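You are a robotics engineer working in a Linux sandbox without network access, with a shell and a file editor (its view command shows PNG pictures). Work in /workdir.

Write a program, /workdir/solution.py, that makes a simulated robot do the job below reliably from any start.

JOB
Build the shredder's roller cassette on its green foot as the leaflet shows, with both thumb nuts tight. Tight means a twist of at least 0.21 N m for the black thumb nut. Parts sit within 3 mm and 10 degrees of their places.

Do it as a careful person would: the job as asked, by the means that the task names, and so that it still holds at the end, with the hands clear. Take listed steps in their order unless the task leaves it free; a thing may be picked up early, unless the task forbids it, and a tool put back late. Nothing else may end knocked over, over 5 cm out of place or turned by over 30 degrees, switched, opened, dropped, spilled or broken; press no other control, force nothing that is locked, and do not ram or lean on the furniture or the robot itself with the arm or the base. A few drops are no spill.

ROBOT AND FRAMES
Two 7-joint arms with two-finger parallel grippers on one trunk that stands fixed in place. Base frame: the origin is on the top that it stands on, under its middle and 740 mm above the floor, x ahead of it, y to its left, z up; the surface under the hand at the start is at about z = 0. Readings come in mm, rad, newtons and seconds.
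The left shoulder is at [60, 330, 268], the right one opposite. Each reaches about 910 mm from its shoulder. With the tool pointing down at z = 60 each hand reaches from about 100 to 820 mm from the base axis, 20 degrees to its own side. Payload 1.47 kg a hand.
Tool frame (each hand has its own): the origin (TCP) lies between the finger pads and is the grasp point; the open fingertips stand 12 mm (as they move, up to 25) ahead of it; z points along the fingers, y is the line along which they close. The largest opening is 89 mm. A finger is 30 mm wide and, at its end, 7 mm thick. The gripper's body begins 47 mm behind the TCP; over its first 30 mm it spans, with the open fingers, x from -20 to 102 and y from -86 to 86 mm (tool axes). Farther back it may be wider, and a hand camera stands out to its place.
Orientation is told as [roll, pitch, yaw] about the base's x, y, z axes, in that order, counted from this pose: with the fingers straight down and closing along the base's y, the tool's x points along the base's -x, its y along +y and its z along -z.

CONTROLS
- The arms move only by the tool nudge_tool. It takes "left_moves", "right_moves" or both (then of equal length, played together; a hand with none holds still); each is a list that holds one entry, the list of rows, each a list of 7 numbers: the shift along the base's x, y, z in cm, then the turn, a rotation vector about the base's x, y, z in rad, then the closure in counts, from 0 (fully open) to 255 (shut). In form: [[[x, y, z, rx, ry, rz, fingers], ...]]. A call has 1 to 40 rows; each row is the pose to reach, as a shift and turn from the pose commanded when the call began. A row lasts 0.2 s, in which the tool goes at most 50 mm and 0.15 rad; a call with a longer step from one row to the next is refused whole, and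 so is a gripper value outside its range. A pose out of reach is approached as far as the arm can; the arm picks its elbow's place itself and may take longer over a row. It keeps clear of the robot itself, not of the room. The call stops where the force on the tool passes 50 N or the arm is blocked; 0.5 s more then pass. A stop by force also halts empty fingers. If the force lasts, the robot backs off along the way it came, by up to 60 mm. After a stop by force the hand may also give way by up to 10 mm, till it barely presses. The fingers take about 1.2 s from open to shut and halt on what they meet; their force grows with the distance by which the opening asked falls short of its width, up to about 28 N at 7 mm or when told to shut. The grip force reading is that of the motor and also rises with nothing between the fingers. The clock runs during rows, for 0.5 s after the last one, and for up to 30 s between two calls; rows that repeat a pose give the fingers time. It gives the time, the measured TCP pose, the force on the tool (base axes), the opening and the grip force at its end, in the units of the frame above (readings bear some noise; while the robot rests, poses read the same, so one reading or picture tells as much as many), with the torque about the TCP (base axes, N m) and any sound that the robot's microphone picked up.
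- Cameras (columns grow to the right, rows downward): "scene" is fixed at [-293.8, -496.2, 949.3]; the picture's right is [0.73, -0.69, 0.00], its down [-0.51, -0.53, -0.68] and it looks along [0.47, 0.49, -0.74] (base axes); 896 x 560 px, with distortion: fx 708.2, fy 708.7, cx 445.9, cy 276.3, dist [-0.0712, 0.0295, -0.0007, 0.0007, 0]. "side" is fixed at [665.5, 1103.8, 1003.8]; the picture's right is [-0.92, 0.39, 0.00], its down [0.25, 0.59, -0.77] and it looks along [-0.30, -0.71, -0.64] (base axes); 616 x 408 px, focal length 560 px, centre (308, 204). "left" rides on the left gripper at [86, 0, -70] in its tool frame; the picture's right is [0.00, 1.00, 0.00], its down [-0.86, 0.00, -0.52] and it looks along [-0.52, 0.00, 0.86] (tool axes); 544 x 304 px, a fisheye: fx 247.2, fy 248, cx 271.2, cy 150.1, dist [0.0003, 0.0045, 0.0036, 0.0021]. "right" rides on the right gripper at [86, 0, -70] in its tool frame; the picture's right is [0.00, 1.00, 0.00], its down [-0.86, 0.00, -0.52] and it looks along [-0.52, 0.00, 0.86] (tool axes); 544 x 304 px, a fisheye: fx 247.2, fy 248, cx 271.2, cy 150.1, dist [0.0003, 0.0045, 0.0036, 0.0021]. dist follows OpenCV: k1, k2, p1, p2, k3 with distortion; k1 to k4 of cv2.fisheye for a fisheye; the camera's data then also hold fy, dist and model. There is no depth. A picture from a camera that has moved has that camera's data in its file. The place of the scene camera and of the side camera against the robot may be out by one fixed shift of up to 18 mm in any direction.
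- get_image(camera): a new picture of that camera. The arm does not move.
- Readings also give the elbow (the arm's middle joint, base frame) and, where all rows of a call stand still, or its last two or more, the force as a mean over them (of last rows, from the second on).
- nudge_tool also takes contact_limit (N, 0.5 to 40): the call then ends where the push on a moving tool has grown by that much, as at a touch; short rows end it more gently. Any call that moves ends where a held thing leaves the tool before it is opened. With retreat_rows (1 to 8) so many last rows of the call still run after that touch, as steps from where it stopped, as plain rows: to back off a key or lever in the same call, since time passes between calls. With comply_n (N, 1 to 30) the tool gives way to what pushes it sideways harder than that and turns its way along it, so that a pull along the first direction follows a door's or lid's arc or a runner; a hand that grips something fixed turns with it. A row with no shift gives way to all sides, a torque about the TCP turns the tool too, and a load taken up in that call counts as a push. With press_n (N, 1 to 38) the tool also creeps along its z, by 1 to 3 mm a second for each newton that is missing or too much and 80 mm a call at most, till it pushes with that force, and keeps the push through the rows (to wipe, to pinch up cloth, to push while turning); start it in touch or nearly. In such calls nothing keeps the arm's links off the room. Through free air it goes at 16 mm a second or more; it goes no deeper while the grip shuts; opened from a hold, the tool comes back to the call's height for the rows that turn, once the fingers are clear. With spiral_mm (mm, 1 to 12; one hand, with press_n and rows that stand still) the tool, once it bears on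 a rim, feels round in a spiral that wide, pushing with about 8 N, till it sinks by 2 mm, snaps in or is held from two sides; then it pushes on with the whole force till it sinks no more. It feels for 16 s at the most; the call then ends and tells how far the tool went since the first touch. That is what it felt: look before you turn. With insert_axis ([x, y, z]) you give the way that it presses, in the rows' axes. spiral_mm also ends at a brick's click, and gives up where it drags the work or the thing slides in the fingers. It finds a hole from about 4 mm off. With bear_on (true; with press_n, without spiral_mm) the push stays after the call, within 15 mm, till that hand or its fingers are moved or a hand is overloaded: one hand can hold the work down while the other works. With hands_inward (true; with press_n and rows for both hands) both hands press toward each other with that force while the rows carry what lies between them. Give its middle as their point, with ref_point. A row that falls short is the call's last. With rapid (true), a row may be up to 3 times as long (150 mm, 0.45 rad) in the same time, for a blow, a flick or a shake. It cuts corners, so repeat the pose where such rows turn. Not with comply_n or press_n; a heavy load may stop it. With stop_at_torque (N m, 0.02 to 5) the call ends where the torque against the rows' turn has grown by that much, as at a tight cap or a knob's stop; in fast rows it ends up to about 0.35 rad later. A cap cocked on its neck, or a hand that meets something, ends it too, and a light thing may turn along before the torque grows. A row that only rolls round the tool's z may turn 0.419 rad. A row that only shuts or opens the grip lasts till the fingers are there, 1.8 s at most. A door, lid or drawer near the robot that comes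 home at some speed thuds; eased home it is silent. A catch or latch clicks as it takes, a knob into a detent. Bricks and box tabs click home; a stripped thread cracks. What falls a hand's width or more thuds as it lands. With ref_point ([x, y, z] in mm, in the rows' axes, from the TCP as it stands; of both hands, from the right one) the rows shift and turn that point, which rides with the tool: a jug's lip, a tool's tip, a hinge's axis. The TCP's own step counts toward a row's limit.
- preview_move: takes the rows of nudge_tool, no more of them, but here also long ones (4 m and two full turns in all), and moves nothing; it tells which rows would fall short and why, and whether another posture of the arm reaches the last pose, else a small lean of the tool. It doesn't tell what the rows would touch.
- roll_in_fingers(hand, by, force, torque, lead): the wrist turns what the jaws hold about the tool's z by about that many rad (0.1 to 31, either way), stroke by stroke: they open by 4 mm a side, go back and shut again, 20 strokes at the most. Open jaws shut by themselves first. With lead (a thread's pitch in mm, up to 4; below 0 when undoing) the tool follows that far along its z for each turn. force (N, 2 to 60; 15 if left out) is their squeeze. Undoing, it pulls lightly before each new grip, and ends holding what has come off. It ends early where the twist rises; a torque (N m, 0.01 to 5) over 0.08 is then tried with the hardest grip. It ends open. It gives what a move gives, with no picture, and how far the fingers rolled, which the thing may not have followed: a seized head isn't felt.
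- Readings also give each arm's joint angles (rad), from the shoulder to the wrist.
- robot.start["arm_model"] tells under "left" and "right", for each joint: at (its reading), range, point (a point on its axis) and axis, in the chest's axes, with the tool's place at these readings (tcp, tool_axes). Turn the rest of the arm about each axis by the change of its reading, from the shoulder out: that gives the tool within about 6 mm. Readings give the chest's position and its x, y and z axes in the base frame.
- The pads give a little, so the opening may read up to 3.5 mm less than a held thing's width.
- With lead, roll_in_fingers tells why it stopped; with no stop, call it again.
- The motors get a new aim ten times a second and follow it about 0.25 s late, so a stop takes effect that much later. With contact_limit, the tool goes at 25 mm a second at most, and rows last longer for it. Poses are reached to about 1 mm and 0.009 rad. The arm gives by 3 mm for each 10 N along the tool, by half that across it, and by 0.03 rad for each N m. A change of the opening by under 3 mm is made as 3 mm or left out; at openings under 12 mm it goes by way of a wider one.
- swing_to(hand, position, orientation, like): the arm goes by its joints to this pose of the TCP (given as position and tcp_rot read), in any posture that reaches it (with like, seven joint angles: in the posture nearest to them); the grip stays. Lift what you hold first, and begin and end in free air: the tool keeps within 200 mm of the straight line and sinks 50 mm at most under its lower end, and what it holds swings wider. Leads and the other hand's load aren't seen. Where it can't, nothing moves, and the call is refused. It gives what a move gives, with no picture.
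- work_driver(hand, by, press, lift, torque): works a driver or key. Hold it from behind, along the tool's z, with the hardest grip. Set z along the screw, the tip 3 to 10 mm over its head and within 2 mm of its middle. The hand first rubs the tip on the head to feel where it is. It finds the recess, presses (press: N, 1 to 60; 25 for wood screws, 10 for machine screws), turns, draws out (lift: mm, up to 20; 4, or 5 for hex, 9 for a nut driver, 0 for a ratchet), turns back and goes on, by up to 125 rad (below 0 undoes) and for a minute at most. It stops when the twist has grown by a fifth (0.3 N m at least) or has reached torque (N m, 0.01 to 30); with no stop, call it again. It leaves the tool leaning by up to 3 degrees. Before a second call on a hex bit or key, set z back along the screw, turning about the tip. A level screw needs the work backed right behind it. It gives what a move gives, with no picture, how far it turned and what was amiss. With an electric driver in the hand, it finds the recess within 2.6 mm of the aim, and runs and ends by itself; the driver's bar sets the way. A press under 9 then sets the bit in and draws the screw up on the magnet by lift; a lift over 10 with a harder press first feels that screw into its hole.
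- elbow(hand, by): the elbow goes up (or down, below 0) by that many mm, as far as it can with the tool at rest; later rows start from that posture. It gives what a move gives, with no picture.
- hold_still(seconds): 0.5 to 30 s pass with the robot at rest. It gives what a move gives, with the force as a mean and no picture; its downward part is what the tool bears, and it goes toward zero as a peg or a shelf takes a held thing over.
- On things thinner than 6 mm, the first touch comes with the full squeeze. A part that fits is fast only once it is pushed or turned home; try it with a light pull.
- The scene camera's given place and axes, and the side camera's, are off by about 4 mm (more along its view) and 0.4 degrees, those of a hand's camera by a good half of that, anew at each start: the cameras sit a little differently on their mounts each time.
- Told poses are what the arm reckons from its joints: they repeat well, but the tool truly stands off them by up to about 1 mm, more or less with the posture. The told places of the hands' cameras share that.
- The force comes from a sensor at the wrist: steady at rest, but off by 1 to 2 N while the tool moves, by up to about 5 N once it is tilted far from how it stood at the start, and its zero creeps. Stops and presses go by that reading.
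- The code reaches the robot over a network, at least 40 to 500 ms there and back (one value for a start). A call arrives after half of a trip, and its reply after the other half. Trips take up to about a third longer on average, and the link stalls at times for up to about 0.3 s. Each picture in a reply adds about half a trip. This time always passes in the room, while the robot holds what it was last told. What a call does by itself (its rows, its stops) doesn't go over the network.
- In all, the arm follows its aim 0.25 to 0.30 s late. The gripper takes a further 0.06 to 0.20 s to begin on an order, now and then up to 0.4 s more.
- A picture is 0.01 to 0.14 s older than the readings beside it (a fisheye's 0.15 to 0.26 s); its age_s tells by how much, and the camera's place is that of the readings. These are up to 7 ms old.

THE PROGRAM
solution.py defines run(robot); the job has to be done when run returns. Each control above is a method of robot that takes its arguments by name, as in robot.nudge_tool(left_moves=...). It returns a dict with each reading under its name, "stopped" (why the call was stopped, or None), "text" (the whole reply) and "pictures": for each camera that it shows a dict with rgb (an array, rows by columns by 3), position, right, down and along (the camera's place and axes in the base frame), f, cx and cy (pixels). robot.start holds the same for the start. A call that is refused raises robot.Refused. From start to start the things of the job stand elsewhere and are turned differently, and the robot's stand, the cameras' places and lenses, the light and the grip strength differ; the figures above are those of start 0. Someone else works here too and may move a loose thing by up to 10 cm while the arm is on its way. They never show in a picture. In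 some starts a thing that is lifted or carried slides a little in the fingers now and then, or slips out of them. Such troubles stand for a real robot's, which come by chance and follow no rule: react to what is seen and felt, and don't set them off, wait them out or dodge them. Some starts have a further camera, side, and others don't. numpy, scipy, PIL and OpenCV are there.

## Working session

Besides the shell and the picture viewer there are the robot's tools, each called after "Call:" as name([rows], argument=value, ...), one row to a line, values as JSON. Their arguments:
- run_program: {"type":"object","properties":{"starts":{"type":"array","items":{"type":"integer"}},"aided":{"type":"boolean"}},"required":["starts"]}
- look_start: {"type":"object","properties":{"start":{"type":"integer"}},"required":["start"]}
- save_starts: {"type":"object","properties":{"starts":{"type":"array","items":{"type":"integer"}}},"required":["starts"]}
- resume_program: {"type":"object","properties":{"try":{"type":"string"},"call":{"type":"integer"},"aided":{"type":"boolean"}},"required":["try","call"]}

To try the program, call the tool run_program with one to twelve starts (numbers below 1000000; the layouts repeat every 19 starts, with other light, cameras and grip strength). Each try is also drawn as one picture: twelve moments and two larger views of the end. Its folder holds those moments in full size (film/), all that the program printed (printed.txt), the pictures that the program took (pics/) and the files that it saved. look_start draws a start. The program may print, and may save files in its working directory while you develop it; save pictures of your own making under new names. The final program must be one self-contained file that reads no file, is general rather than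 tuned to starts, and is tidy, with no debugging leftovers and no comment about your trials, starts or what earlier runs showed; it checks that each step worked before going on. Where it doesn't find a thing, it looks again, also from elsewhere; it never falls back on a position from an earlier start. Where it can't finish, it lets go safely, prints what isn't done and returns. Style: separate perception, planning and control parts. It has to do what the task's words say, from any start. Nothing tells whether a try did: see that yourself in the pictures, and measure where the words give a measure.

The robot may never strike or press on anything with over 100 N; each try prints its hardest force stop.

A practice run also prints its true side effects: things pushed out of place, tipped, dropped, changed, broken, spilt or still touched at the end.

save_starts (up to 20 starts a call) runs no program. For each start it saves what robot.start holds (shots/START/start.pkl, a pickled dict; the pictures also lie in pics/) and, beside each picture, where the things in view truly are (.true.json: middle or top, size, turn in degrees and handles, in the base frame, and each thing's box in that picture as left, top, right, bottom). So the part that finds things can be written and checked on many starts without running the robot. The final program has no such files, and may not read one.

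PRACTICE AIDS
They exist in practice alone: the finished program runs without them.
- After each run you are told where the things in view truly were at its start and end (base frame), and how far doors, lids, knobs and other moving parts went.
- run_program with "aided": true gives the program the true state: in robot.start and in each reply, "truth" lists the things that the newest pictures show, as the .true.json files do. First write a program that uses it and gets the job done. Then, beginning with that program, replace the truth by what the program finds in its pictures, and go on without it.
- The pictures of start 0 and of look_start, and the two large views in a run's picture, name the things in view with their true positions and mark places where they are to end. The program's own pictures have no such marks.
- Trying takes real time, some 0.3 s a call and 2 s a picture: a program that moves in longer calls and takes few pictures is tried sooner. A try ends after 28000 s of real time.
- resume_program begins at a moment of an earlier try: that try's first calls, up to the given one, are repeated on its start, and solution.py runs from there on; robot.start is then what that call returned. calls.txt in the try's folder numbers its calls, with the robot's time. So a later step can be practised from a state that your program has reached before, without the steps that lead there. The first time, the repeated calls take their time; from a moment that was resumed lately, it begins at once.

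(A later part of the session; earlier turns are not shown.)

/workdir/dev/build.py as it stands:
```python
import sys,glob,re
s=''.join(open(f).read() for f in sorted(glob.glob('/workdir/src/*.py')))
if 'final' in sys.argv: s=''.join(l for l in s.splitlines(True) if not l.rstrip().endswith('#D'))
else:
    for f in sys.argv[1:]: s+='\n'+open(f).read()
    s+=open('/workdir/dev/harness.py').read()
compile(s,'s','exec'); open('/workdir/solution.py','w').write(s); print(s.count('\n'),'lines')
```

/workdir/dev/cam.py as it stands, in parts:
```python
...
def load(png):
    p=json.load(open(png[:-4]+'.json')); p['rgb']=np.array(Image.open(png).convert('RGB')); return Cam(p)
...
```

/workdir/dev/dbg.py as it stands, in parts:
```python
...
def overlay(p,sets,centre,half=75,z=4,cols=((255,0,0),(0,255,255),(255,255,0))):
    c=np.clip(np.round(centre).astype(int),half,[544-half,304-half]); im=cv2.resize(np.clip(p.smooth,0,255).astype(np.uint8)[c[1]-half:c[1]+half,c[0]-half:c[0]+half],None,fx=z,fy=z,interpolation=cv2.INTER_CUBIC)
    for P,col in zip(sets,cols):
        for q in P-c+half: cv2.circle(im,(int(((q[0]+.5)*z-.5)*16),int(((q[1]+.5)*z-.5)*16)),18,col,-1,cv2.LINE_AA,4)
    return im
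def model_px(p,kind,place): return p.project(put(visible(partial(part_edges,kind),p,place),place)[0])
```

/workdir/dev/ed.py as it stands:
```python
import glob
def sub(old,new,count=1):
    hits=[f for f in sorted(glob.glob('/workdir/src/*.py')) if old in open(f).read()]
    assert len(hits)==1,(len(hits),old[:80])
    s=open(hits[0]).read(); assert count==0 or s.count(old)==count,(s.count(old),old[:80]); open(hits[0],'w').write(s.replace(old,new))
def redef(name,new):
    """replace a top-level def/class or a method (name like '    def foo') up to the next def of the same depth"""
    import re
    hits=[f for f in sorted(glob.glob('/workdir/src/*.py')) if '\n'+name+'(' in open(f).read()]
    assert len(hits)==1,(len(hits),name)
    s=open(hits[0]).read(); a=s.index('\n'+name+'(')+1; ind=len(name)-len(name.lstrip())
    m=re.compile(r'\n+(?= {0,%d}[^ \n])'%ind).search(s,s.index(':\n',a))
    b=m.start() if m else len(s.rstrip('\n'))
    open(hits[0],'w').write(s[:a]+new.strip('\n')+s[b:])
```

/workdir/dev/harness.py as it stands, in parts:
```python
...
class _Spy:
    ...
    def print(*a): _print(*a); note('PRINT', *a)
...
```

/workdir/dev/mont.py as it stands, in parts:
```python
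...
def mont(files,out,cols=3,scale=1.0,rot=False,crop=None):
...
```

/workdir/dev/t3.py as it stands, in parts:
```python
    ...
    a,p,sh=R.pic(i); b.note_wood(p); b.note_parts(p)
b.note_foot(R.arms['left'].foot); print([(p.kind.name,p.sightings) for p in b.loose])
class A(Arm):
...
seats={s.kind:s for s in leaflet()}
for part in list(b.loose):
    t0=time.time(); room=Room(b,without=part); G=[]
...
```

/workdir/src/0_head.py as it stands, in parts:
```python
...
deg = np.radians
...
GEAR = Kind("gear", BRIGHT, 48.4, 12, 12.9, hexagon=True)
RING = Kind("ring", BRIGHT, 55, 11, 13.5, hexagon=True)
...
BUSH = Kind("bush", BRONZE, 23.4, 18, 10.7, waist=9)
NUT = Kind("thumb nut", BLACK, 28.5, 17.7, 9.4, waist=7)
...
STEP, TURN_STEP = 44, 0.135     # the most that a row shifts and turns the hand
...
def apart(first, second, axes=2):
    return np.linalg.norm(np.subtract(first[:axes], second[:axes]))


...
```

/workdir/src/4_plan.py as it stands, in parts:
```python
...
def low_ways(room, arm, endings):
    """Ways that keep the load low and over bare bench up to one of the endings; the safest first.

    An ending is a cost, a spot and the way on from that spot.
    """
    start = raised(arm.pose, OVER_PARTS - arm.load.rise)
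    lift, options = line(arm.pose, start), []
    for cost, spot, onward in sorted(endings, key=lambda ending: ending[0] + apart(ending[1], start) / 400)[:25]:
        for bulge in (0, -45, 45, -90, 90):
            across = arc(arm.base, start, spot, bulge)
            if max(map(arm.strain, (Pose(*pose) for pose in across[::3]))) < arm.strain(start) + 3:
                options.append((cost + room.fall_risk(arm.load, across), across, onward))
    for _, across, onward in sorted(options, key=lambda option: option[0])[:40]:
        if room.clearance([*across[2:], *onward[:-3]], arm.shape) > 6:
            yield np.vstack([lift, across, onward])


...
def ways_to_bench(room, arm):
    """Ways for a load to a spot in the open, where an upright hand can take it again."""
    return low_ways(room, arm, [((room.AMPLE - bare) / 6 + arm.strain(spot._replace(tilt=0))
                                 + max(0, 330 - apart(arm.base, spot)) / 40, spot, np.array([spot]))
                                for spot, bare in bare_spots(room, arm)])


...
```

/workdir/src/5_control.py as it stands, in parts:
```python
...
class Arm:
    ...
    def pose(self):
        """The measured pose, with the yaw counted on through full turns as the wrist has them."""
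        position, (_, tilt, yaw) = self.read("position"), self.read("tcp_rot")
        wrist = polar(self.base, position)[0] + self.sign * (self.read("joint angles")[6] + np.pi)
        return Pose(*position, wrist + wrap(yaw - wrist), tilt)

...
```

View /workdir/tmp/a.png

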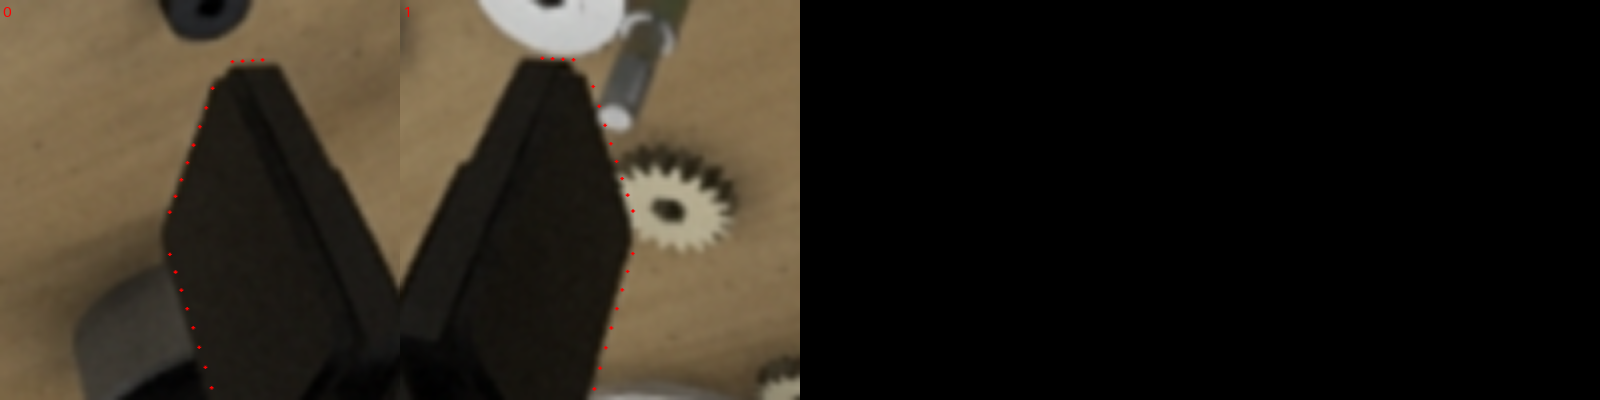

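```bash
cd /workdir/dev && sed -i 's/^for part in list(b.loose):/for part in [p for p in b.loose if p.sightings>1]:/' t3.py && sed -i "s/print(\[(p.kind.name,p.sightings) for p in b.loose\])/print([(p.kind.name,p.place[:2]) for p in b.loose if p.sightings==1])/" t3.py && python3 t3.py
```

```text
[('gear', array([800.4, 579.4])), ('thumb nut', array([781.2, 557. ])), ('thumb nut', array([784.4, 594.6])), ('ring', array([796.4, 359. ])), ('thumb nut', array([782.6, 332.6]))]
ring left True [386.6 449.5  23.2   2.    0. ] 1.5 0.1 0.4s (23, np.float64(8.3), np.float64(42.0), np.float64(43.0))
ring left True [591.1 295.4  23.2   4.3   0. ] 3.0 0.1 0.5s (41, np.float64(17.0), np.float64(35.0), np.float64(39.0))
spacer right False [ 187.7 -320.1   30.2   -3.1   -0.4] 9.9 0.4 0.2s (13, np.float64(0.8), np.float64(34.0), np.float64(37.0))
spacer right True [ 396.  -344.2   26.2   -1.6    0. ] 1.7 0.1 0.3s (23, np.float64(6.5), np.float64(39.0), np.float64(39.0))
spacer right True [ 408.  -397.5   26.2   -1.6    0. ] 1.8 0.1 0.3s (24, np.float64(7.5), np.float64(40.0), np.float64(41.0))
gear left False [ 85.7 229.7  28.5   2.   -0.4] 11.6 0.4 0.6s (23, np.float64(8.7), np.float64(34.0), np.float64(41.0))
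end plate right True [ 555.5 -320.5   24.1   -1.2    0. ] 2.0 0.1 0.4s (24, np.float64(8.4), np.float64(36.0), np.float64(38.0))
ring left True [319.  161.8  23.2   2.4   0. ] 2.4 0.2 0.4s (27, np.float64(10.6), np.float64(35.0), np.float64(40.0))
ring left True [348.7 259.3  23.2   1.6   0. ] 1.4 0.1 0.3s (21, np.float64(7.0), np.float64(43.0), np.float64(44.0))
spacer left True [498.7 -24.7  26.2   0.    0. ] 5.8 0.8 0.3s (27, np.float64(6.1), np.float64(40.0), np.float64(41.0))
gear cover right True [ 328.9 -205.3   23.4   -2.     0. ] 1.6 0.1 0.3s (23, np.float64(11.9), np.float64(34.0), np.float64(38.0))
gear left True [221.1 193.5  24.3   1.6   0. ] 2.9 0.1 0.3s (19, np.float64(8.9), np.float64(34.0), np.float64(37.0))
ring left True [491.4 149.3  23.2   0.6   0. ] 3.0 0.4 0.3s (23, np.float64(6.3), np.float64(43.0), np.float64(44.0))
spacer left True [209.5  62.6  26.2   1.6   0. ] 1.4 0.1 0.3s (17, np.float64(6.5), np.float64(34.0), np.float64(41.0))
bush left True [249.4   7.9  35.4   0.3   0. ] 2.6 0.2 0.3s (25, np.float64(7.1), np.float64(39.0), np.float64(40.0))
bush left True [504.7 243.5  35.4   1.6   0. ] 2.3 0.1 0.3s (25, np.float64(6.5), np.float64(34.0), np.float64(37.0))
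thumb nut right False [ 184.8 -195.4   35.9   -2.1   -0.2] 8.8 0.1 0.3s (20, np.float64(1.6), np.float64(37.0), np.float64(41.0))
thumb nut right True [187.3 -58.1  33.2  -1.6   0. ] 1.3 0.1 0.3s (16, np.float64(5.3), np.float64(42.0), np.float64(42.0))
```

View /workdir/tmp/a.png

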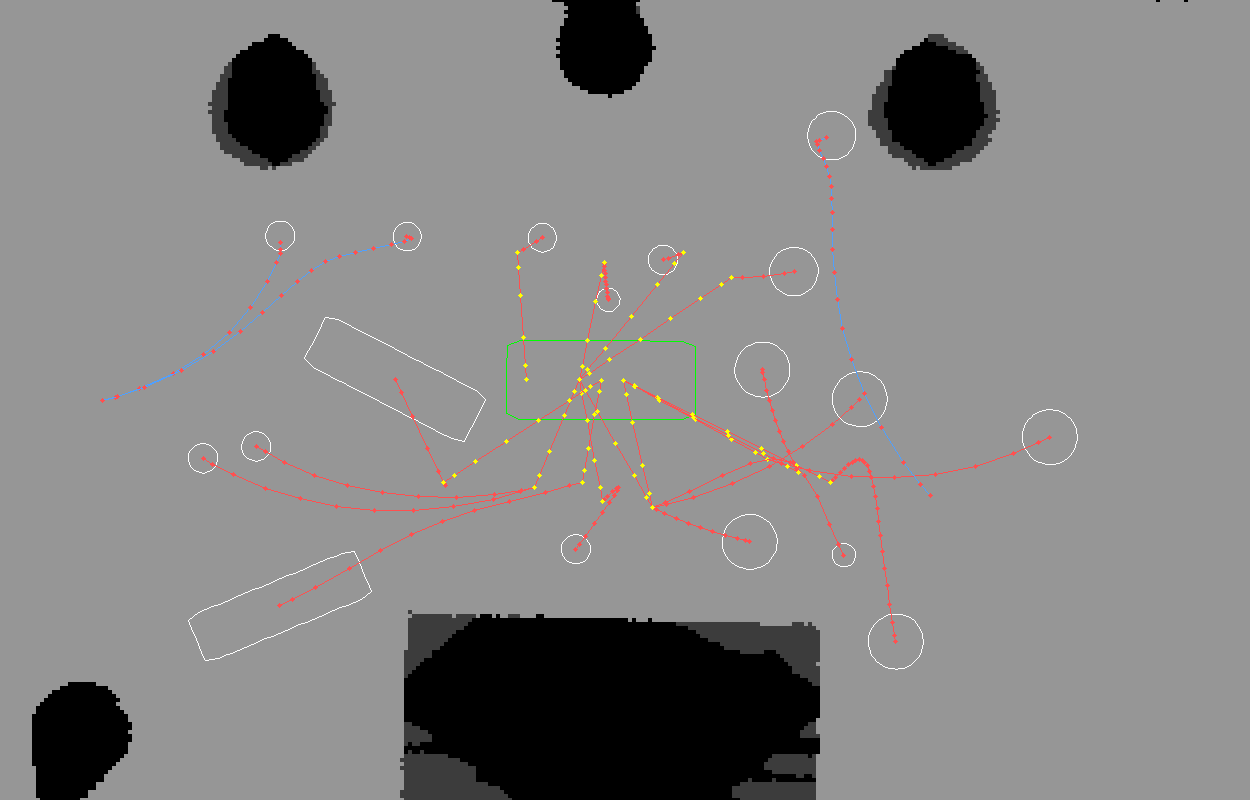

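```bash
cd /workdir/dev && python3 - <<'EOF'
from ed import *
sub("[((room.AMPLE - bare) / 6 + arm.strain","[((room.AMPLE - bare) / 12 + arm.strain")
sub("ending[0] + apart(ending[1], start) / 400)[:25]","ending[0] + apart(ending[1], start) / 150)[:30]")
EOF
cd .. && python3 dev/build.py
```

```text
1433 lines
```

Call:
run_program(starts=[0,4,7], aided=true)

```text
start 0: the program ran to its end; ended at 1140 s after 546 calls; force stops 0; side effects: none; picture: runs/024_start0/film.png
truly, at the start (base frame, mm): cream gear middle [85.0, 229.0, 6.0], turned -28.0 degrees; cream gear middle [221.0, 192.0, 6.0], turned 31.0 degrees; black gear cover middle [328.0, -205.0, 4.0], turned 63.0 degrees; ribbed steel ring middle [348.0, 259.0, 6.0], turned 106.0 degrees; blue spacer middle [406.0, -399.0, 6.0], turned 70.0 degrees; ribbed steel ring middle [490.0, 148.0, 6.0], turned -27.0 degrees; blue spacer middle [209.0, 62.0, 6.0], turned 166.0 degrees; ribbed steel ring middle [386.0, 449.0, 6.0], turned 128.0 degrees; blue spacer middle [498.0, -25.0, 6.0], turned 37.0 degrees; ribbed steel ring middle [318.0, 161.0, 6.0], turned 164.0 degrees; blue spacer middle [395.0, -346.0, 6.0], turned -3.0 degrees; ribbed steel ring middle [590.0, 297.0, 6.0], turned -157.0 degrees; blue spacer middle [184.0, -322.0, 6.0], turned -58.0 degrees; green end plate middle [555.0, -322.0, 5.0], turned -67.0 degrees; bronze bush middle [248.0, 8.0, 9.0], turned 155.0 degrees; bronze bush middle [503.0, 242.0, 9.0], turned 34.0 degrees
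truly, at the end (base frame, mm): cream gear middle [330.0, -22.0, 24.0], turned 40.0 degrees; cream gear middle [330.0, 22.0, 24.0], turned 30.0 degrees; black gear cover middle [330.0, 0.0, 35.0], turned 90.0 degrees; ribbed steel ring middle [330.0, 22.0, 45.0], turned 90.0 degrees; blue spacer middle [330.0, -22.0, 67.0], turned 83.0 degrees; ribbed steel ring middle [330.0, 22.0, 89.0], turned 29.0 degrees; blue spacer middle [331.0, -22.0, 45.0], turned 170.0 degrees; ribbed steel ring middle [330.0, -22.0, 56.0], turned 100.0 degrees; blue spacer middle [330.0, 22.0, 78.0], turned 130.0 degrees; ribbed steel ring middle [330.0, 22.0, 67.0], turned 90.0 degrees; blue spacer middle [330.0, 22.0, 56.0], turned 8.0 degrees; ribbed steel ring middle [330.0, -22.0, 78.0], turned 40.0 degrees; blue spacer middle [330.0, -21.0, 89.0], turned -42.0 degrees; green end plate middle [330.0, 0.0, 101.0], turned -90.0 degrees; bronze bush middle [330.0, -22.0, 106.0], turned -133.0 degrees; bronze bush middle [330.0, 23.0, 106.0], turned 34.0 degrees
Trying again, as the right hand did not get where it was sent (stopped in row 15 (right hand): the held thing left the tool; the commanded pose is now the measured one).
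Trying again, as the fingers missed the spacer.
The cassette is built and both thumb nuts are tight.
sim 1140 s, real 958 s, cpu 91 s, 546 calls, 95 pics

start 4: the program ran to its end; ended at 413 s after 238 calls; force stops 0; side effects: none; picture: runs/024_start4/film.png
truly, at the start (base frame, mm): cream gear middle [239.0, 254.0, 6.0], turned 128.0 degrees; cream gear middle [146.0, 211.0, 6.0], turned -18.0 degrees; black gear cover middle [193.0, -205.0, 4.0], turned -40.0 degrees; ribbed steel ring middle [167.0, 348.0, 6.0], turned -150.0 degrees; blue spacer middle [213.0, -400.0, 6.0], turned 78.0 degrees; ribbed steel ring middle [363.0, 214.0, 6.0], turned 33.0 degrees; blue spacer middle [477.0, 78.0, 6.0], turned 20.0 degrees; ribbed steel ring middle [224.0, 442.0, 6.0], turned -21.0 degrees; blue spacer middle [461.0, -121.0, 6.0], turned 178.0 degrees; ribbed steel ring middle [490.0, 375.0, 6.0], turned -95.0 degrees; blue spacer middle [213.0, -55.0, 6.0], turned 1.0 degrees; ribbed steel ring middle [481.0, 235.0, 6.0], turned -19.0 degrees; blue spacer middle [450.0, -255.0, 6.0], turned 43.0 degrees; green end plate middle [613.0, -162.0, 5.0], turned 127.0 degrees; bronze bush middle [423.0, 46.0, 9.0], turned -90.0 degrees; bronze bush middle [237.0, 69.0, 9.0], turned 101.0 degrees
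truly, at the end (base frame, mm): cream gear middle [330.0, 72.0, 24.0], turned 149.0 degrees; cream gear middle [330.0, 28.0, 24.0], turned 39.0 degrees; black gear cover middle [330.0, 50.0, 44.0], turned -90.0 degrees; ribbed steel ring middle [167.0, 348.0, 6.0], turned -150.0 degrees; blue spacer middle [213.0, -400.0, 6.0], turned 78.0 degrees; ribbed steel ring middle [363.0, 214.0, 6.0], turned 33.0 degrees; blue spacer middle [477.0, 78.0, 6.0], turned 20.0 degrees; ribbed steel ring middle [224.0, 442.0, 6.0], turned -21.0 degrees; blue spacer middle [461.0, -121.0, 6.0], turned 178.0 degrees; ribbed steel ring middle [490.0, 375.0, 6.0], turned -95.0 degrees; blue spacer middle [213.0, -55.0, 6.0], turned 1.0 degrees; ribbed steel ring middle [481.0, 235.0, 6.0], turned -19.0 degrees; blue spacer middle [450.0, -255.0, 6.0], turned 43.0 degrees; green end plate middle [613.0, -162.0, 5.0], turned 127.0 degrees; bronze bush middle [423.0, 46.0, 9.0], turned -90.0 degrees; bronze bush middle [237.0, 69.0, 9.0], turned 101.0 degrees
Trying again, as the gear is no longer in the hand as it was.
Trying again, as the gear cover hangs above its seat, too far down for the fingers.
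Trying again, as the gear cover hangs above its seat, too far down for the fingers.
Trying again, as the gear cover hangs above its seat, too far down for the fingers.
Trying again, as the gear cover hangs above its seat, too far down for the fingers.
Trying again, as the gear cover hangs above its seat, too far down for the fingers.
Trying again, as the gear cover hangs above its seat, too far down for the fingers.
Trying again, as the gear cover hangs above its seat, too far down for the fingers.
Trying again, as the gear cover hangs above its seat, too far down for the fingers.
Not done: the gear cover could not be seated.
sim 412 s, real 326 s, cpu 65 s, 238 calls, 66 pics

start 7: the program ran to its end; ended at 353 s after 172 calls; force stops 0; side effects: hw spacer is still touched; picture: runs/024_start7/film.png
truly, at the start (base frame, mm): cream gear middle [447.0, 406.0, 6.0], turned 132.0 degrees; cream gear middle [652.0, 267.0, 6.0], turned 133.0 degrees; black gear cover middle [11.0, 174.0, 4.0], turned 141.0 degrees; ribbed steel ring middle [488.0, 582.0, 6.0], turned 61.0 degrees; blue spacer middle [56.0, -101.0, 6.0], turned -13.0 degrees; ribbed steel ring middle [312.0, 534.0, 6.0], turned -35.0 degrees; blue spacer middle [218.0, 295.0, 6.0], turned 121.0 degrees; ribbed steel ring middle [610.0, 395.0, 6.0], turned 94.0 degrees; blue spacer middle [158.0, 166.0, 6.0], turned -92.0 degrees; ribbed steel ring middle [642.0, 553.0, 6.0], turned -98.0 degrees; blue spacer middle [200.0, 119.0, 6.0], turned -63.0 degrees; ribbed steel ring middle [283.0, 351.0, 6.0], turned 160.0 degrees; blue spacer middle [131.0, -2.0, 6.0], turned 134.0 degrees; green end plate middle [240.0, -176.0, 5.0], turned -44.0 degrees; bronze bush middle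 [559.0, 442.0, 9.0], turned 121.0 degrees; bronze bush middle [371.0, 387.0, 9.0], turned 166.0 degrees
truly, at the end (base frame, mm): cream gear middle [355.0, 242.0, 24.0], turned 45.0 degrees; cream gear middle [324.0, 210.0, 24.0], turned 56.0 degrees; black gear cover middle [340.0, 226.0, 35.0], turned -135.0 degrees; ribbed steel ring middle [355.0, 242.0, 45.0], turned -15.0 degrees; blue spacer middle [56.0, -101.0, 6.0], turned -13.0 degrees; ribbed steel ring middle [312.0, 534.0, 6.0], turned -35.0 degrees; blue spacer middle [218.0, 295.0, 6.0], turned 121.0 degrees; ribbed steel ring middle [324.0, 210.0, 56.0], turned 55.0 degrees; blue spacer middle [158.0, 166.0, 6.0], turned -92.0 degrees; ribbed steel ring middle [642.0, 553.0, 6.0], turned -98.0 degrees; blue spacer middle [323.0, 211.0, 45.0], turned -108.0 degrees; ribbed steel ring middle [283.0, 351.0, 6.0], turned 160.0 degrees; blue spacer middle [131.0, -2.0, 6.0], turned 134.0 degrees; green end plate middle [240.0, -176.0, 5.0], turned -44.0 degrees; bronze bush middle [559.0, 442.0, 9.0], turned 121.0 degrees; bronze bush middle [371.0, 387.0, 9.0], turned 166.0 degrees
Trying again, as the left hand did not get where it was sent (None).
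Trying again, as there is no free place for the spacer.
Trying again, as there is no free place for the spacer.
Trying again, as there is no free place for the spacer.
Trying again, as there is no free place for the spacer.
Trying again, as there is no free place for the spacer.
Trying again, as there is no free place for the spacer.
Trying again, as there is no free place for the spacer.
Trying again, as there is no free place for the spacer.
Not done: the spacer could not be seated.
sim 353 s, real 290 s, cpu 47 s, 172 calls, 41 pics
```

```bash
cd /workdir && cat > dev/lg.sh <<'EOF'
#!/bin/bash
# compact log: lg.sh RUN [width] [drop-regex]
grep -vE "${3:-zzzz}" /workdir/runs/$1*/log.txt | sed -e 's/; the commanded pose.*//' -e 's/stopped in //' -e 's/the force on the tool changed by as much as was asked/touch/' -e 's/ (\(left\|right\) hand)//' -e 's/ call [0-9]*//' -e 's/  */ /g' -e 's/ribbed steel //;s/cream //' -e 's/-\?0\. /0 /g;s/\[ /[/g;s/ \]/]/g' | tr '\n' '|' | sed -e 's/|STEP/\nSTEP/g' -e 's/| pic \([0-9]*\) [a-z]*/|#\1/g' | cut -c1-${2:-1500}
EOF
bash dev/lg.sh 024_start0 1500 "truth|closer|grip|KNOWN|stop.*asked" | cut -c1-1700 | awk 'NR>1'
```

```text
STEP gear 22 18 116.60| parked right True [277. -641.4]|#24|#25| in hand 0.70 [0.69 -0.5 -0.5 -0.04 0.1]| lowered 52.65 [-0.32 0.34 0.3 0.01 0]|#26| on pins 0.67 0.97 [-0.14 0.04 0.78 0 0 0]
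STEP gear -22 18 159.30|#27|#28|#29| in hand 0.66 [0.8 -0.47 -0.13 0 -0.38]| lowered 52.03 [0.98 0.07 -0.2 0 0]|#30| on pins 0.80 0.97 [0.11 0 0.26 0 0 0]
STEP gear cover 0 31 213.70| parked left True [277.7 641.1]|#31| stop 124 row 15: the held thing left the tool|PRINT Trying again, as the right hand did not get where it was sent (row 15: the held thing left the tool
STEP gear cover 0 31 236.70|#32|#33|#34|#35| in hand 0.76 [0.3 0.93 -0.31 -0.05 -0.15]| lowered 54.04 [0 -0.11 0.4 0 0]|#36| on pins 0.61 0.98 [-0.17 0.24 -0.36 0 0 0]
STEP ring 22 39 276.70| parked right True [278. -641.7]|#37|#38| in hand 0.67 [0.13 -0.78 -0.25 1.25 0.05]| lowered 90.88 [0.63 -0.27 37.1 0 0]|#39| on pins 0.67 1.00 [-0.08 -0.1 -0.3 0.08 0 0]
STEP spacer -22 39 314.30|#40|#41| in hand 0.87 [0.82 -0.29 -0.91 0 -0.56]| lowered 90.54 [0.25 0.23 40.3 0 0]|#42| on pins 0.65 0.88 [0.35 0.01 0.87 0 0 0]
STEP ring -22 50 340.40|#43|#44| in hand 0.77 [0.36 -0.34 -0.3 0.11 -0.1]| lowered 91.05 [-0.08 -0.22 37.7 0.01 0]|#45| on pins 0.67 1.00 [0.15 -0.14 -1.06 -0.05 0 0]
STEP spacer 22 50 371.20| parked left True [277.8 640.9]|#46|#47| in hand 0.75 [1.71 1.42 -1.5 0 -0.42]| lowered 89.60 [0.84 -0.45 38.1 0 0]|#48| on pins 0.84 0.77 [0.06 0.03 -2.06 0 0 0]
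STEP ring 22 61 410.10| parked right True [278. -641.3]|#49|#50| in hand 0.67 [0.43 -0.31 -0.15 -0.37 -0.1]| lowered 62.93 [0.31 -0.23 0.43 0 0]|#51| on pins 0.84 1.00 [0.05 -0.1 -0.15 0.13 0 0]
STEP spacer -22 61 454.00| parked left True [278.1 641.5]|#52|#53| in hand 0.85 [1.94 0.45 -1.78 0 -0.76]| lowered 83.32 [-0.41 -1.18 20.82 0 0]|#54| on pins 0.66 0.77 [-0.07 0.02 -0.99 0 0 0]
STEP ring -22 72 489.60| parked right True [277.8 -641.4]|#55|#56| in hand 0.70 [1.26 -0.59 0.07 2.43 0.11]| lowered 74.43 [0.44 -0.4 0.93 0 0]|#57| on pins 0.70 1.00 [0.25 -0.1 -0.6 0.01 0 0]
STEP spacer 22 72 528.50|#58|#59| in hand 0.83 [0.68 -0.13 -0.63 0 -0.82]| lowered 91.29 [0.73 0.07 17.79 0 0]|#60| on pins 0.77 0.81 [-0.28 -0.07 -1.07 0 0 0]
STEP ring 22 83 563.10|#61|#62| in hand 0.79 [2.46 -1.13 -2.03 -1.02 -0.9]| lowered 113.07 [0.67 0.61 28.57 0 0]|#63| in hand 0.63 [-9.3 -0.37 9.2 1.02 -0.99]| stop 298 row 2: it sank and bears again, or is held from two sides| lowered 93.06 [-0.53 2.11 -0.63 -0.02 0]|#64| on pins 0.92 1.00 [-0.21 0.02 -0.04 -0.01 0 0]
STEP spacer -22 83 600.70| parked left True [278.2 640.7]|#65|PRINT Trying again, as the fingers missed the spacer.
STEP spacer -22 83 618.20|#66|#67|#68|#69|#70|#71|#72|#73|#74|#75| in hand 0.88 [1.18 1.16 -0.6 0 -0.23]| lowered 84.10 [0.08 0.03 -0.4 0 -0.01]|#76| on pins 0.71 0.85 [0.19 0.05 -2.05 0 0 0]
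STEP end plate 0 96 676.90|#77|#78| in hand 0.91 [0.08 1.24 -0.44 -0.18 0.04]| lowered 97.38 [-0.14 0.03 -0.12 0 0]|#79| on pins 0.79 1.00 [-0.43 0.13 0.7 0 0 0]
STEP bush 22 97 708.30| parked right True [278.1 -642.]|#80|#81| in hand 0.79 [-1.88 -0.34 2.17 0 -0.15]| lowered 99.37 [0.1 -1.31 0.87 0 0.01]|#82| on pins 0.69 1.00 [0.12 0.03 1.21 0 0 0]
STEP bush -22 97 743.90|#83|#84| in hand 0.78 [-0.83 0 0.97 0 -0.16]| lowered 98.19 [-0.38 0.03 -0.31 0 0]|#85| on pins 0.78 1.00 [0.13 0.01 0.56 0 0 0]
STEP thumb nut 75 106 772.20| parked left True [277.5 641.1]|#86|#87| in hand 0.87 [0.67 0.31 -0.33 0 0.28]| lowered 113.54 [-0.18 0.07 6.04 0 0]|#88| in hand 0.92 [-0.44 0.49 0.45 0 0.29]| stroke False [330.6 73.6 145.4 -4.57 0.01] [-0.27 0.06 0.02] [-1. -6.8 4.]| stroke False [330.2 75.3 143.9 -4.55 0] [-0.13 0.02 0.04] [-1.9 -2.9 1.4]| stroke False [330.3 75.1 143. -4.56 0] [-0.17 0.09 0.03] [-1.6 -3.5 2.8]| stroke False [330.2 75.7 142. -4.56 0] [-0.25 0.17 0.04] [-2.8 -3.2 5.1]| stroke False [330.3 75.4 141. -4.56 0] [-0.15 0.04 0.04] [-2.7 -2.7 3.5]| stroke False [330.1 76.5 139.5 -4.56 0.01] [-0.2 0.05 0.02] [-2.2 -2.4 2.3]| stroke False [330.2 76.5 138.3 -4.56 0] [-0.08 0.05 0.03] [-1. 0.8 1.8]| stroke False [330.3 75.7 135.7 -4.55 0] [-0.18 0.15 0.03] [-2.1 -1. 2.]| stroke True [330.3 74.2 134.9 -1.01 -0.01] [-0.12 -0.06 -0.07] [0.8 0.4 -0.6]| slip [-0.06 0.13 0.23] 27.7| check True [331.5 74.8 133.9 -0.28 0] [-0.07 0.05 -0.25]|#89| on pins 0.90 1.00 [-0.01 -0.06 -0.41 0 0 0]
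STEP thumb nut -75 106 948.20|#90|#91|#92| in hand 0.95 [1.46 0.69 -2.04 0 0]| lowered 112.96 [-0.58 -0.8 5.46 0 0.01]|#93| in hand 0.87 [0.1 0.28 -0.31 0 0.36]| stroke False [330.2 -76. 146.7 -4.78 0.01] [-0.4 0 0.03] [0.2 -9.4 2.]| stroke False [330.3 -74.2 145.5 -4.79 0] [-0.14 0.05 0.03] [-4.2 -2.5 3.5]| stroke False [330.1 -74.6 143.9 -4.79 0.01] [-0.13 0.06 0.04] [-1.9 -2.4 1.5]| stroke False [330.2 -74.9 142.8 -4.78 0] [-0.16 0.11 0.02] [-1.9 -2.5 2.9]| stroke False [330.3 -74.2 140.9 -4.78 0] [-0.11 0.13 0.03] [-4.1 -1.1 2.9]| stroke False [330.6 -74.1 139.6 -4.78 0] [-0.1 0.11 0.02] [-3.7 -2.4 2.7]| stroke False [330.4 -73.9 138.1 -4.78 0] [-0.1 0.17 0.03] [-2.1 0.8 1.6]| stroke False [330.4 -74.4 135.9 -4.78 0] [-0.11 0.12 0.02] [-2. 1.1 1.8]| stroke True [330.6 -75.3 135.3 -1.02 0] [-0.14 0.11 -0.06] [0.3 0.6 -0.5]| slip [-0.15 0.07 -0.01] 28.3| check True [330.8 -75.3 131.3 -0.51 0] [-0.15 0.19 -0.03]|#94| on pins 0.88 1.00 [0.03 -0.03 0.03 0 0 0]| parked right True [277.9 -640.6]|PRINT The cassette is built and both thumb nuts are tight.|PRINT sim 1140 s, real 958 s, cpu 91 s, 546 calls, 95 pics|
```

```bash
cd /workdir && bash dev/lg.sh 024_start4 900 "KNOWN" | sed -n 2,6p; echo; bash dev/lg.sh 024_start7 1200 "truth" | sed -n '1p;7,8p'
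```

```text
STEP gear 22 18 124.70| parked right True [277.7 -641.4]|#24| truth gear [239.0, 254.0, 6.0] 128.00 0 tcp [249.3 252.3 87.2]| closer [239.17 254.04 0 0.14 0 0] [236.21 254.67 27.01 2.93 -0.22] 64 8.59| grip 47.9 22.5 [0.09 -0.17 -0.21 0 0]|#25| truth gear [386.0, 419.0, 6.0] 166.00 0 tcp [385.7 418.6 86.]| closer [386.13 418.91 0 -0.24 0 0] [386.13 418.91 24.29 2.2 0] 64 1.51| grip 47.9 22.4 [0.37 -0.11 0.11 -0.01 0]|#26| truth gear [330.0, 73.0, 139.0] 150.00 1 tcp [329.5 72.2 157.3]| in hand 0.42 [-1.09 -0.09 0.44 3.48 0.88]|PRINT Trying again, as the gear is no longer in the hand as it was.
STEP gear 22 18 172.90|#27|#28|#29| truth gear [330.0, 72.0, 24.0] 149.00 0 tcp [329.6 72.5 174.9]| on pins 0.66 1.00 [-0.12 0.06 -0.35 -0.01 0 0]|#30| truth gear [330.0, 72.0, 24.0] 149.00 0 tcp [329.7 72.6 174.8]| on pins 0.65 1.00 [-0.17 0.04 -0.34 -0.01 0 0]
STEP gear -22 18 192.40|#31| closer [146.59 210.9 0 -0.31 0 0] [147.5 209.45 28.51 2.13 -0.44] 64 9.59| grip 47.9 27.4 [-0.2 0.55 0.79 0 0.01]|#32| truth gear [382.0, 416.0, 6.0] 51.00 0 tcp [382.7 416.1 86.1]| closer [382.24 416.22 0 -0.16 0 0] [382.24 416.22 24.29 2.29 0] 64 1.49| grip 47.9 22.5 [0.16 0.38 0.61 0 0]|#33| truth gear [330.0, 28.0, 139.0] 40.00 1 tcp [329.8 28.3 157.6]| in hand 0.58 [-0.92 -0.92 1.3 0.79 -0.3]| lowered 52.65 [-0.04 -0.26 -0.1 0 0]|#34| truth gear [330.0, 28.0, 24.0] 39.00 0 tcp [329.7 28.7 175.4]| on pins 0.74 1.00 [-0.25 -0.17 -1.19 -0.02 0 0]
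STEP gear cover 0 31 247.20| parked left True [277.8 641.1]|#35| closer [194.82 -204.87 0 0.88 0 0] [233.37 -236.72 23.4 -0.69 0] 70 6.64| grip 54.4 27.4 [-0.17 0.02 1. 0 0]|#36| in hand 0.80 [-0.8 0.63 -0.07 0.43 0.28]| stop 144 row 17: touch| lowered 94.46 [0.17 -0.84 41.9 0 0]|#37| truth black gear cover [330.0, 50.0, 44.0] -90.00 4 tcp [331.1 50.9 175.4]| on pins 0.65 1.00 [-0.14 -0.12 12.49 0 0 0]|HANGS 12.49|PRINT Trying again, as the gear cover hangs above its seat, too far down for the fingers.
STEP gear cover 0 31 289.60|#38|#39|#40| truth black gear cover [330.0, 50.0, 44.0] -90.00 4 tcp [330.8 50.4 175.1]| on pins 0.68 1.00 [-0.03 -0.07 11.84 -0.01 0 0]|#41| truth black gear cover [330.0, 50.0, 44.0] -90.00 4 tcp [330.7 50.4 175.1]| on pins 0.70 1.00 [0.01 -0.13 11.68 0 0 0]|HANGS 11.68|PRINT Trying again, as the gear cover hangs above its seat, too far down for the fingers.

 parked right True [337.7 -245.4]|#0|#1|#2|#3|#4|#5|#6|#7|#8|#9|#10|#11|gauge left [340.16 227.02] -44.98 [-1.04 -1.89 5.31 0.11 -0.6 -0.28] 0.82| parked left True [278.1 641.]|#12|#13|#14|#15|#16|#17|#18|gauge right [340.06 226.55] -44.92 [3.47 -0.43 -0.54 0.25 -0.51 -0.18] 0.80|KNOWN [('ring', 487, 587, 6), ('ring', 644, 556, 5), ('gear', 653, 268, 6), ('bush', 558, 443, 7), ('spacer', 51, -96, 3), ('gear cover', 6, 178, 2), ('end plate', 236, -172, 6), ('thumb nut', 89, 138, 1), ('ring', 611, 396, 8), ('spacer', 159, 166, 9), ('ring', 311, 536, 5), ('thumb nut', 570, 308, 12), ('gear', 447, 406, 7), ('ring', 283, 352, 11), ('spacer', 131, -4, 7), ('spacer', 200, 120, 13), ('spacer', 218, 295, 11), ('bush', 371, 387, 10), ('thumb nut', 385, 143, 13)]
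STEP spacer -22 39 277.40|#34| closer [200.8 119.07 0 0 0 0] [200.8 119.07 26.16 1.57 0] 45 2.02| grip 29.6 25.3 [0.1 -0.67 -0.06 0 -0.01]|#35| in hand 0.79 [1.64 -0.21 -1.75 0 -0.26]| lowered 50.32 [0.32 0.22 0.3 -0.01 0]|#36| on pins 0.68 0.77 [-0.24 0.15 -0.52 0 0 0]
STEP ring -22 50 308.00|#37| closer [610.16 397.24 0 -0.45 0 0] [610.16 397.24 23.22 1.91 0] 71 1.83| grip 54.8 24.9 [0.74 -0.34 0.28 0 0]|#38| in hand 0.69 [-1.52 -0.29 0.88 -0.78 0.3]| stop 163 row 20: touch| lowered 91.14 [0.15 0.26 37.2 0 0]|#39| on pins 0.79 1.00 [-0.24 -0.03 -0.52 0 0 0]
```

```bash
cd /workdir && bash dev/lg.sh 024_start7 1200 | sed -n '9,10p'; bash dev/lg.sh 024_start0 1300 | sed -n '15,16p'; python3 - <<'EOF'
import pickle,numpy as np
d=pickle.load(open('runs/024_start7/shots.pkl','rb'))
for c in d['calls'][-7:]: print(c['time'],c['left_position'],c['left_tcp_rot'],c['left_elbow'],c['left_joint angles'],c['left_opening'])
EOF
cd dev; cat > v7.py <<'EOF'
from v4 import *
ims=[]
for nm,i,kind,dz in (('024_start4',26,GEAR,-24.3),('024_start4',33,GEAR,-24.3),('024_start0',62,RING,-23.2),('024_start0',63,RING,-23.2),('024_start0',81,BUSH,-35.4),('024_start0',92,NUT,-33.2)):
    R=Run(nm); a,p,sh=R.pic(i); t=min(sh['truth'],key=lambda t:np.hypot(*(np.array(a.pose[:2])-t['centre'][:2]))-.1*t['centre'][2]); print(t['name'],t['centre'],t['tilt'],np.round(a.pose,1))
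    q=np.array([*a.pose[:2],a.pose.z+dz,deg(t['yaw']),0,0]); px=model_px(p,kind,q); ims.append(overlay(p,[px],px.mean(0),66,4))
mont(ims,'/workdir/tmp/a.png',3,1)
EOF
python3 v7.py
```

```text
STEP spacer 22 50 338.60|#40| truth blue spacer [158.0, 166.0, 6.0] -92.00 0 tcp [166.4 158.5 89.3]| closer [159. 166.24 0 0 0 0] [157.14 168.09 28.84 2.36 -0.22] 45 8.60| grip 29.2 24.8 [-0.04 -0.19 -0.34 0 0]| NO LOW WAY|PRINT Trying again, as there is no free place for the spacer.
STEP spacer 22 50 353.00| NO LOW WAY|PRINT Trying again, as there is no free place for the spacer.
STEP spacer -22 83 600.70| parked left True [278.2 640.7]|#65| closer [184.86 -321.7 0 0 0 0] [187.36 -321.7 30.2 -3.14 -0.44] 45 9.86| grip 19.2 0.0 [0.94 -0.2 -0.3 -0.01 0]|PRINT Trying again, as the fingers missed the spacer.
STEP spacer -22 83 618.20|#66|#67|#68|#69|#70|#71|#72|#73|#74| truth blue spacer [266.0, -335.0, 6.0] -56.00 0 tcp [266.9 -333. 88.8]| closer [267.12 -334.18 0 0 0 0] [267.12 -334.18 26.16 -1.83 0] 45 3.03| grip 29.6 24.9 [0.18 -0.32 0.34 0 0]|#75| truth blue spacer [331.0, -22.0, 139.0] -41.00 0 tcp [331.2 -21.4 159.4]| in hand 0.88 [1.18 1.16 -0.6 0 -0.23]| lowered 84.10 [0.08 0.03 -0.4 0 -0.01]|#76| truth blue spacer [330.0, -21.0, 89.0] -42.00 0 tcp [329.4 -21.2 175.1]| on pins 0.71 0.85 [0.19 0.05 -2.05 0 0 0]
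335.6 [325.1, 211.8, 114.2] [0.002, 0.004, 1.239] [-42.0, 286.0, 543.9] [-0.136, -0.517, 0.593, 2.806, 0.394, 0.817, -1.785] 54.8
336.9 [324.9, 211.8, 113.9] [0.004, 0.005, 1.23] [-42.0, 287.0, 544.0] [-0.134, -0.515, 0.592, 2.806, 0.393, 0.817, -1.794] 62.4
338.6 [325.0, 211.8, 175.4] [-0.005, 0.002, 1.23] [-79.9, 288.9, 528.2] [-0.11, -0.66, 0.503, 2.71, 0.351, 1.049, -1.791] 62.4
346.1 [166.4, 158.5, 89.3] [0.0, -0.224, 2.354] [-172.8, 279.0, 447.1] [-0.019, -1.002, 1.082, 2.876, 0.84, 1.335, -0.51] 45.6
348.5 [162.4, 163.0, 63.0] [-0.003, -0.216, 2.366] [-129.9, 308.9, 496.1] [0.126, -0.775, 1.021, 2.946, 0.771, 1.087, -0.379] 45.6
351.5 [157.1, 167.9, 28.4] [-0.002, -0.218, 2.358] [-40.9, 326.8, 548.0] [0.351, -0.447, 0.808, 3.018, 0.571, 0.752, -0.19] 45.6
353.0 [157.1, 167.9, 28.5] [-0.002, -0.218, 2.358] [-40.9, 326.8, 548.0] [0.351, -0.447, 0.808, 3.018, 0.571, 0.752, -0.19] 29.2
cream gear [330.0, 73.0, 139.0] 1 [329.5  72.2 157.3   1.9   0. ]
cream gear [330.0, 28.0, 139.0] 1 [329.8  28.3 157.6   2.1   0. ]
ribbed steel ring [331.0, 23.0, 139.0] 0 [330.   23.3 156.5   1.6  -0. ]
ribbed steel ring [331.0, 20.0, 121.0] 7 [330.1  20.8 138.    1.6   0. ]
bronze bush [330.0, 22.0, 142.0] 0 [329.4  23.1 168.2   1.6   0. ]
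bronze bush [330.0, -22.0, 106.0] 0 [331.8 -73.7 166.1  -1.6  -0. ]
```

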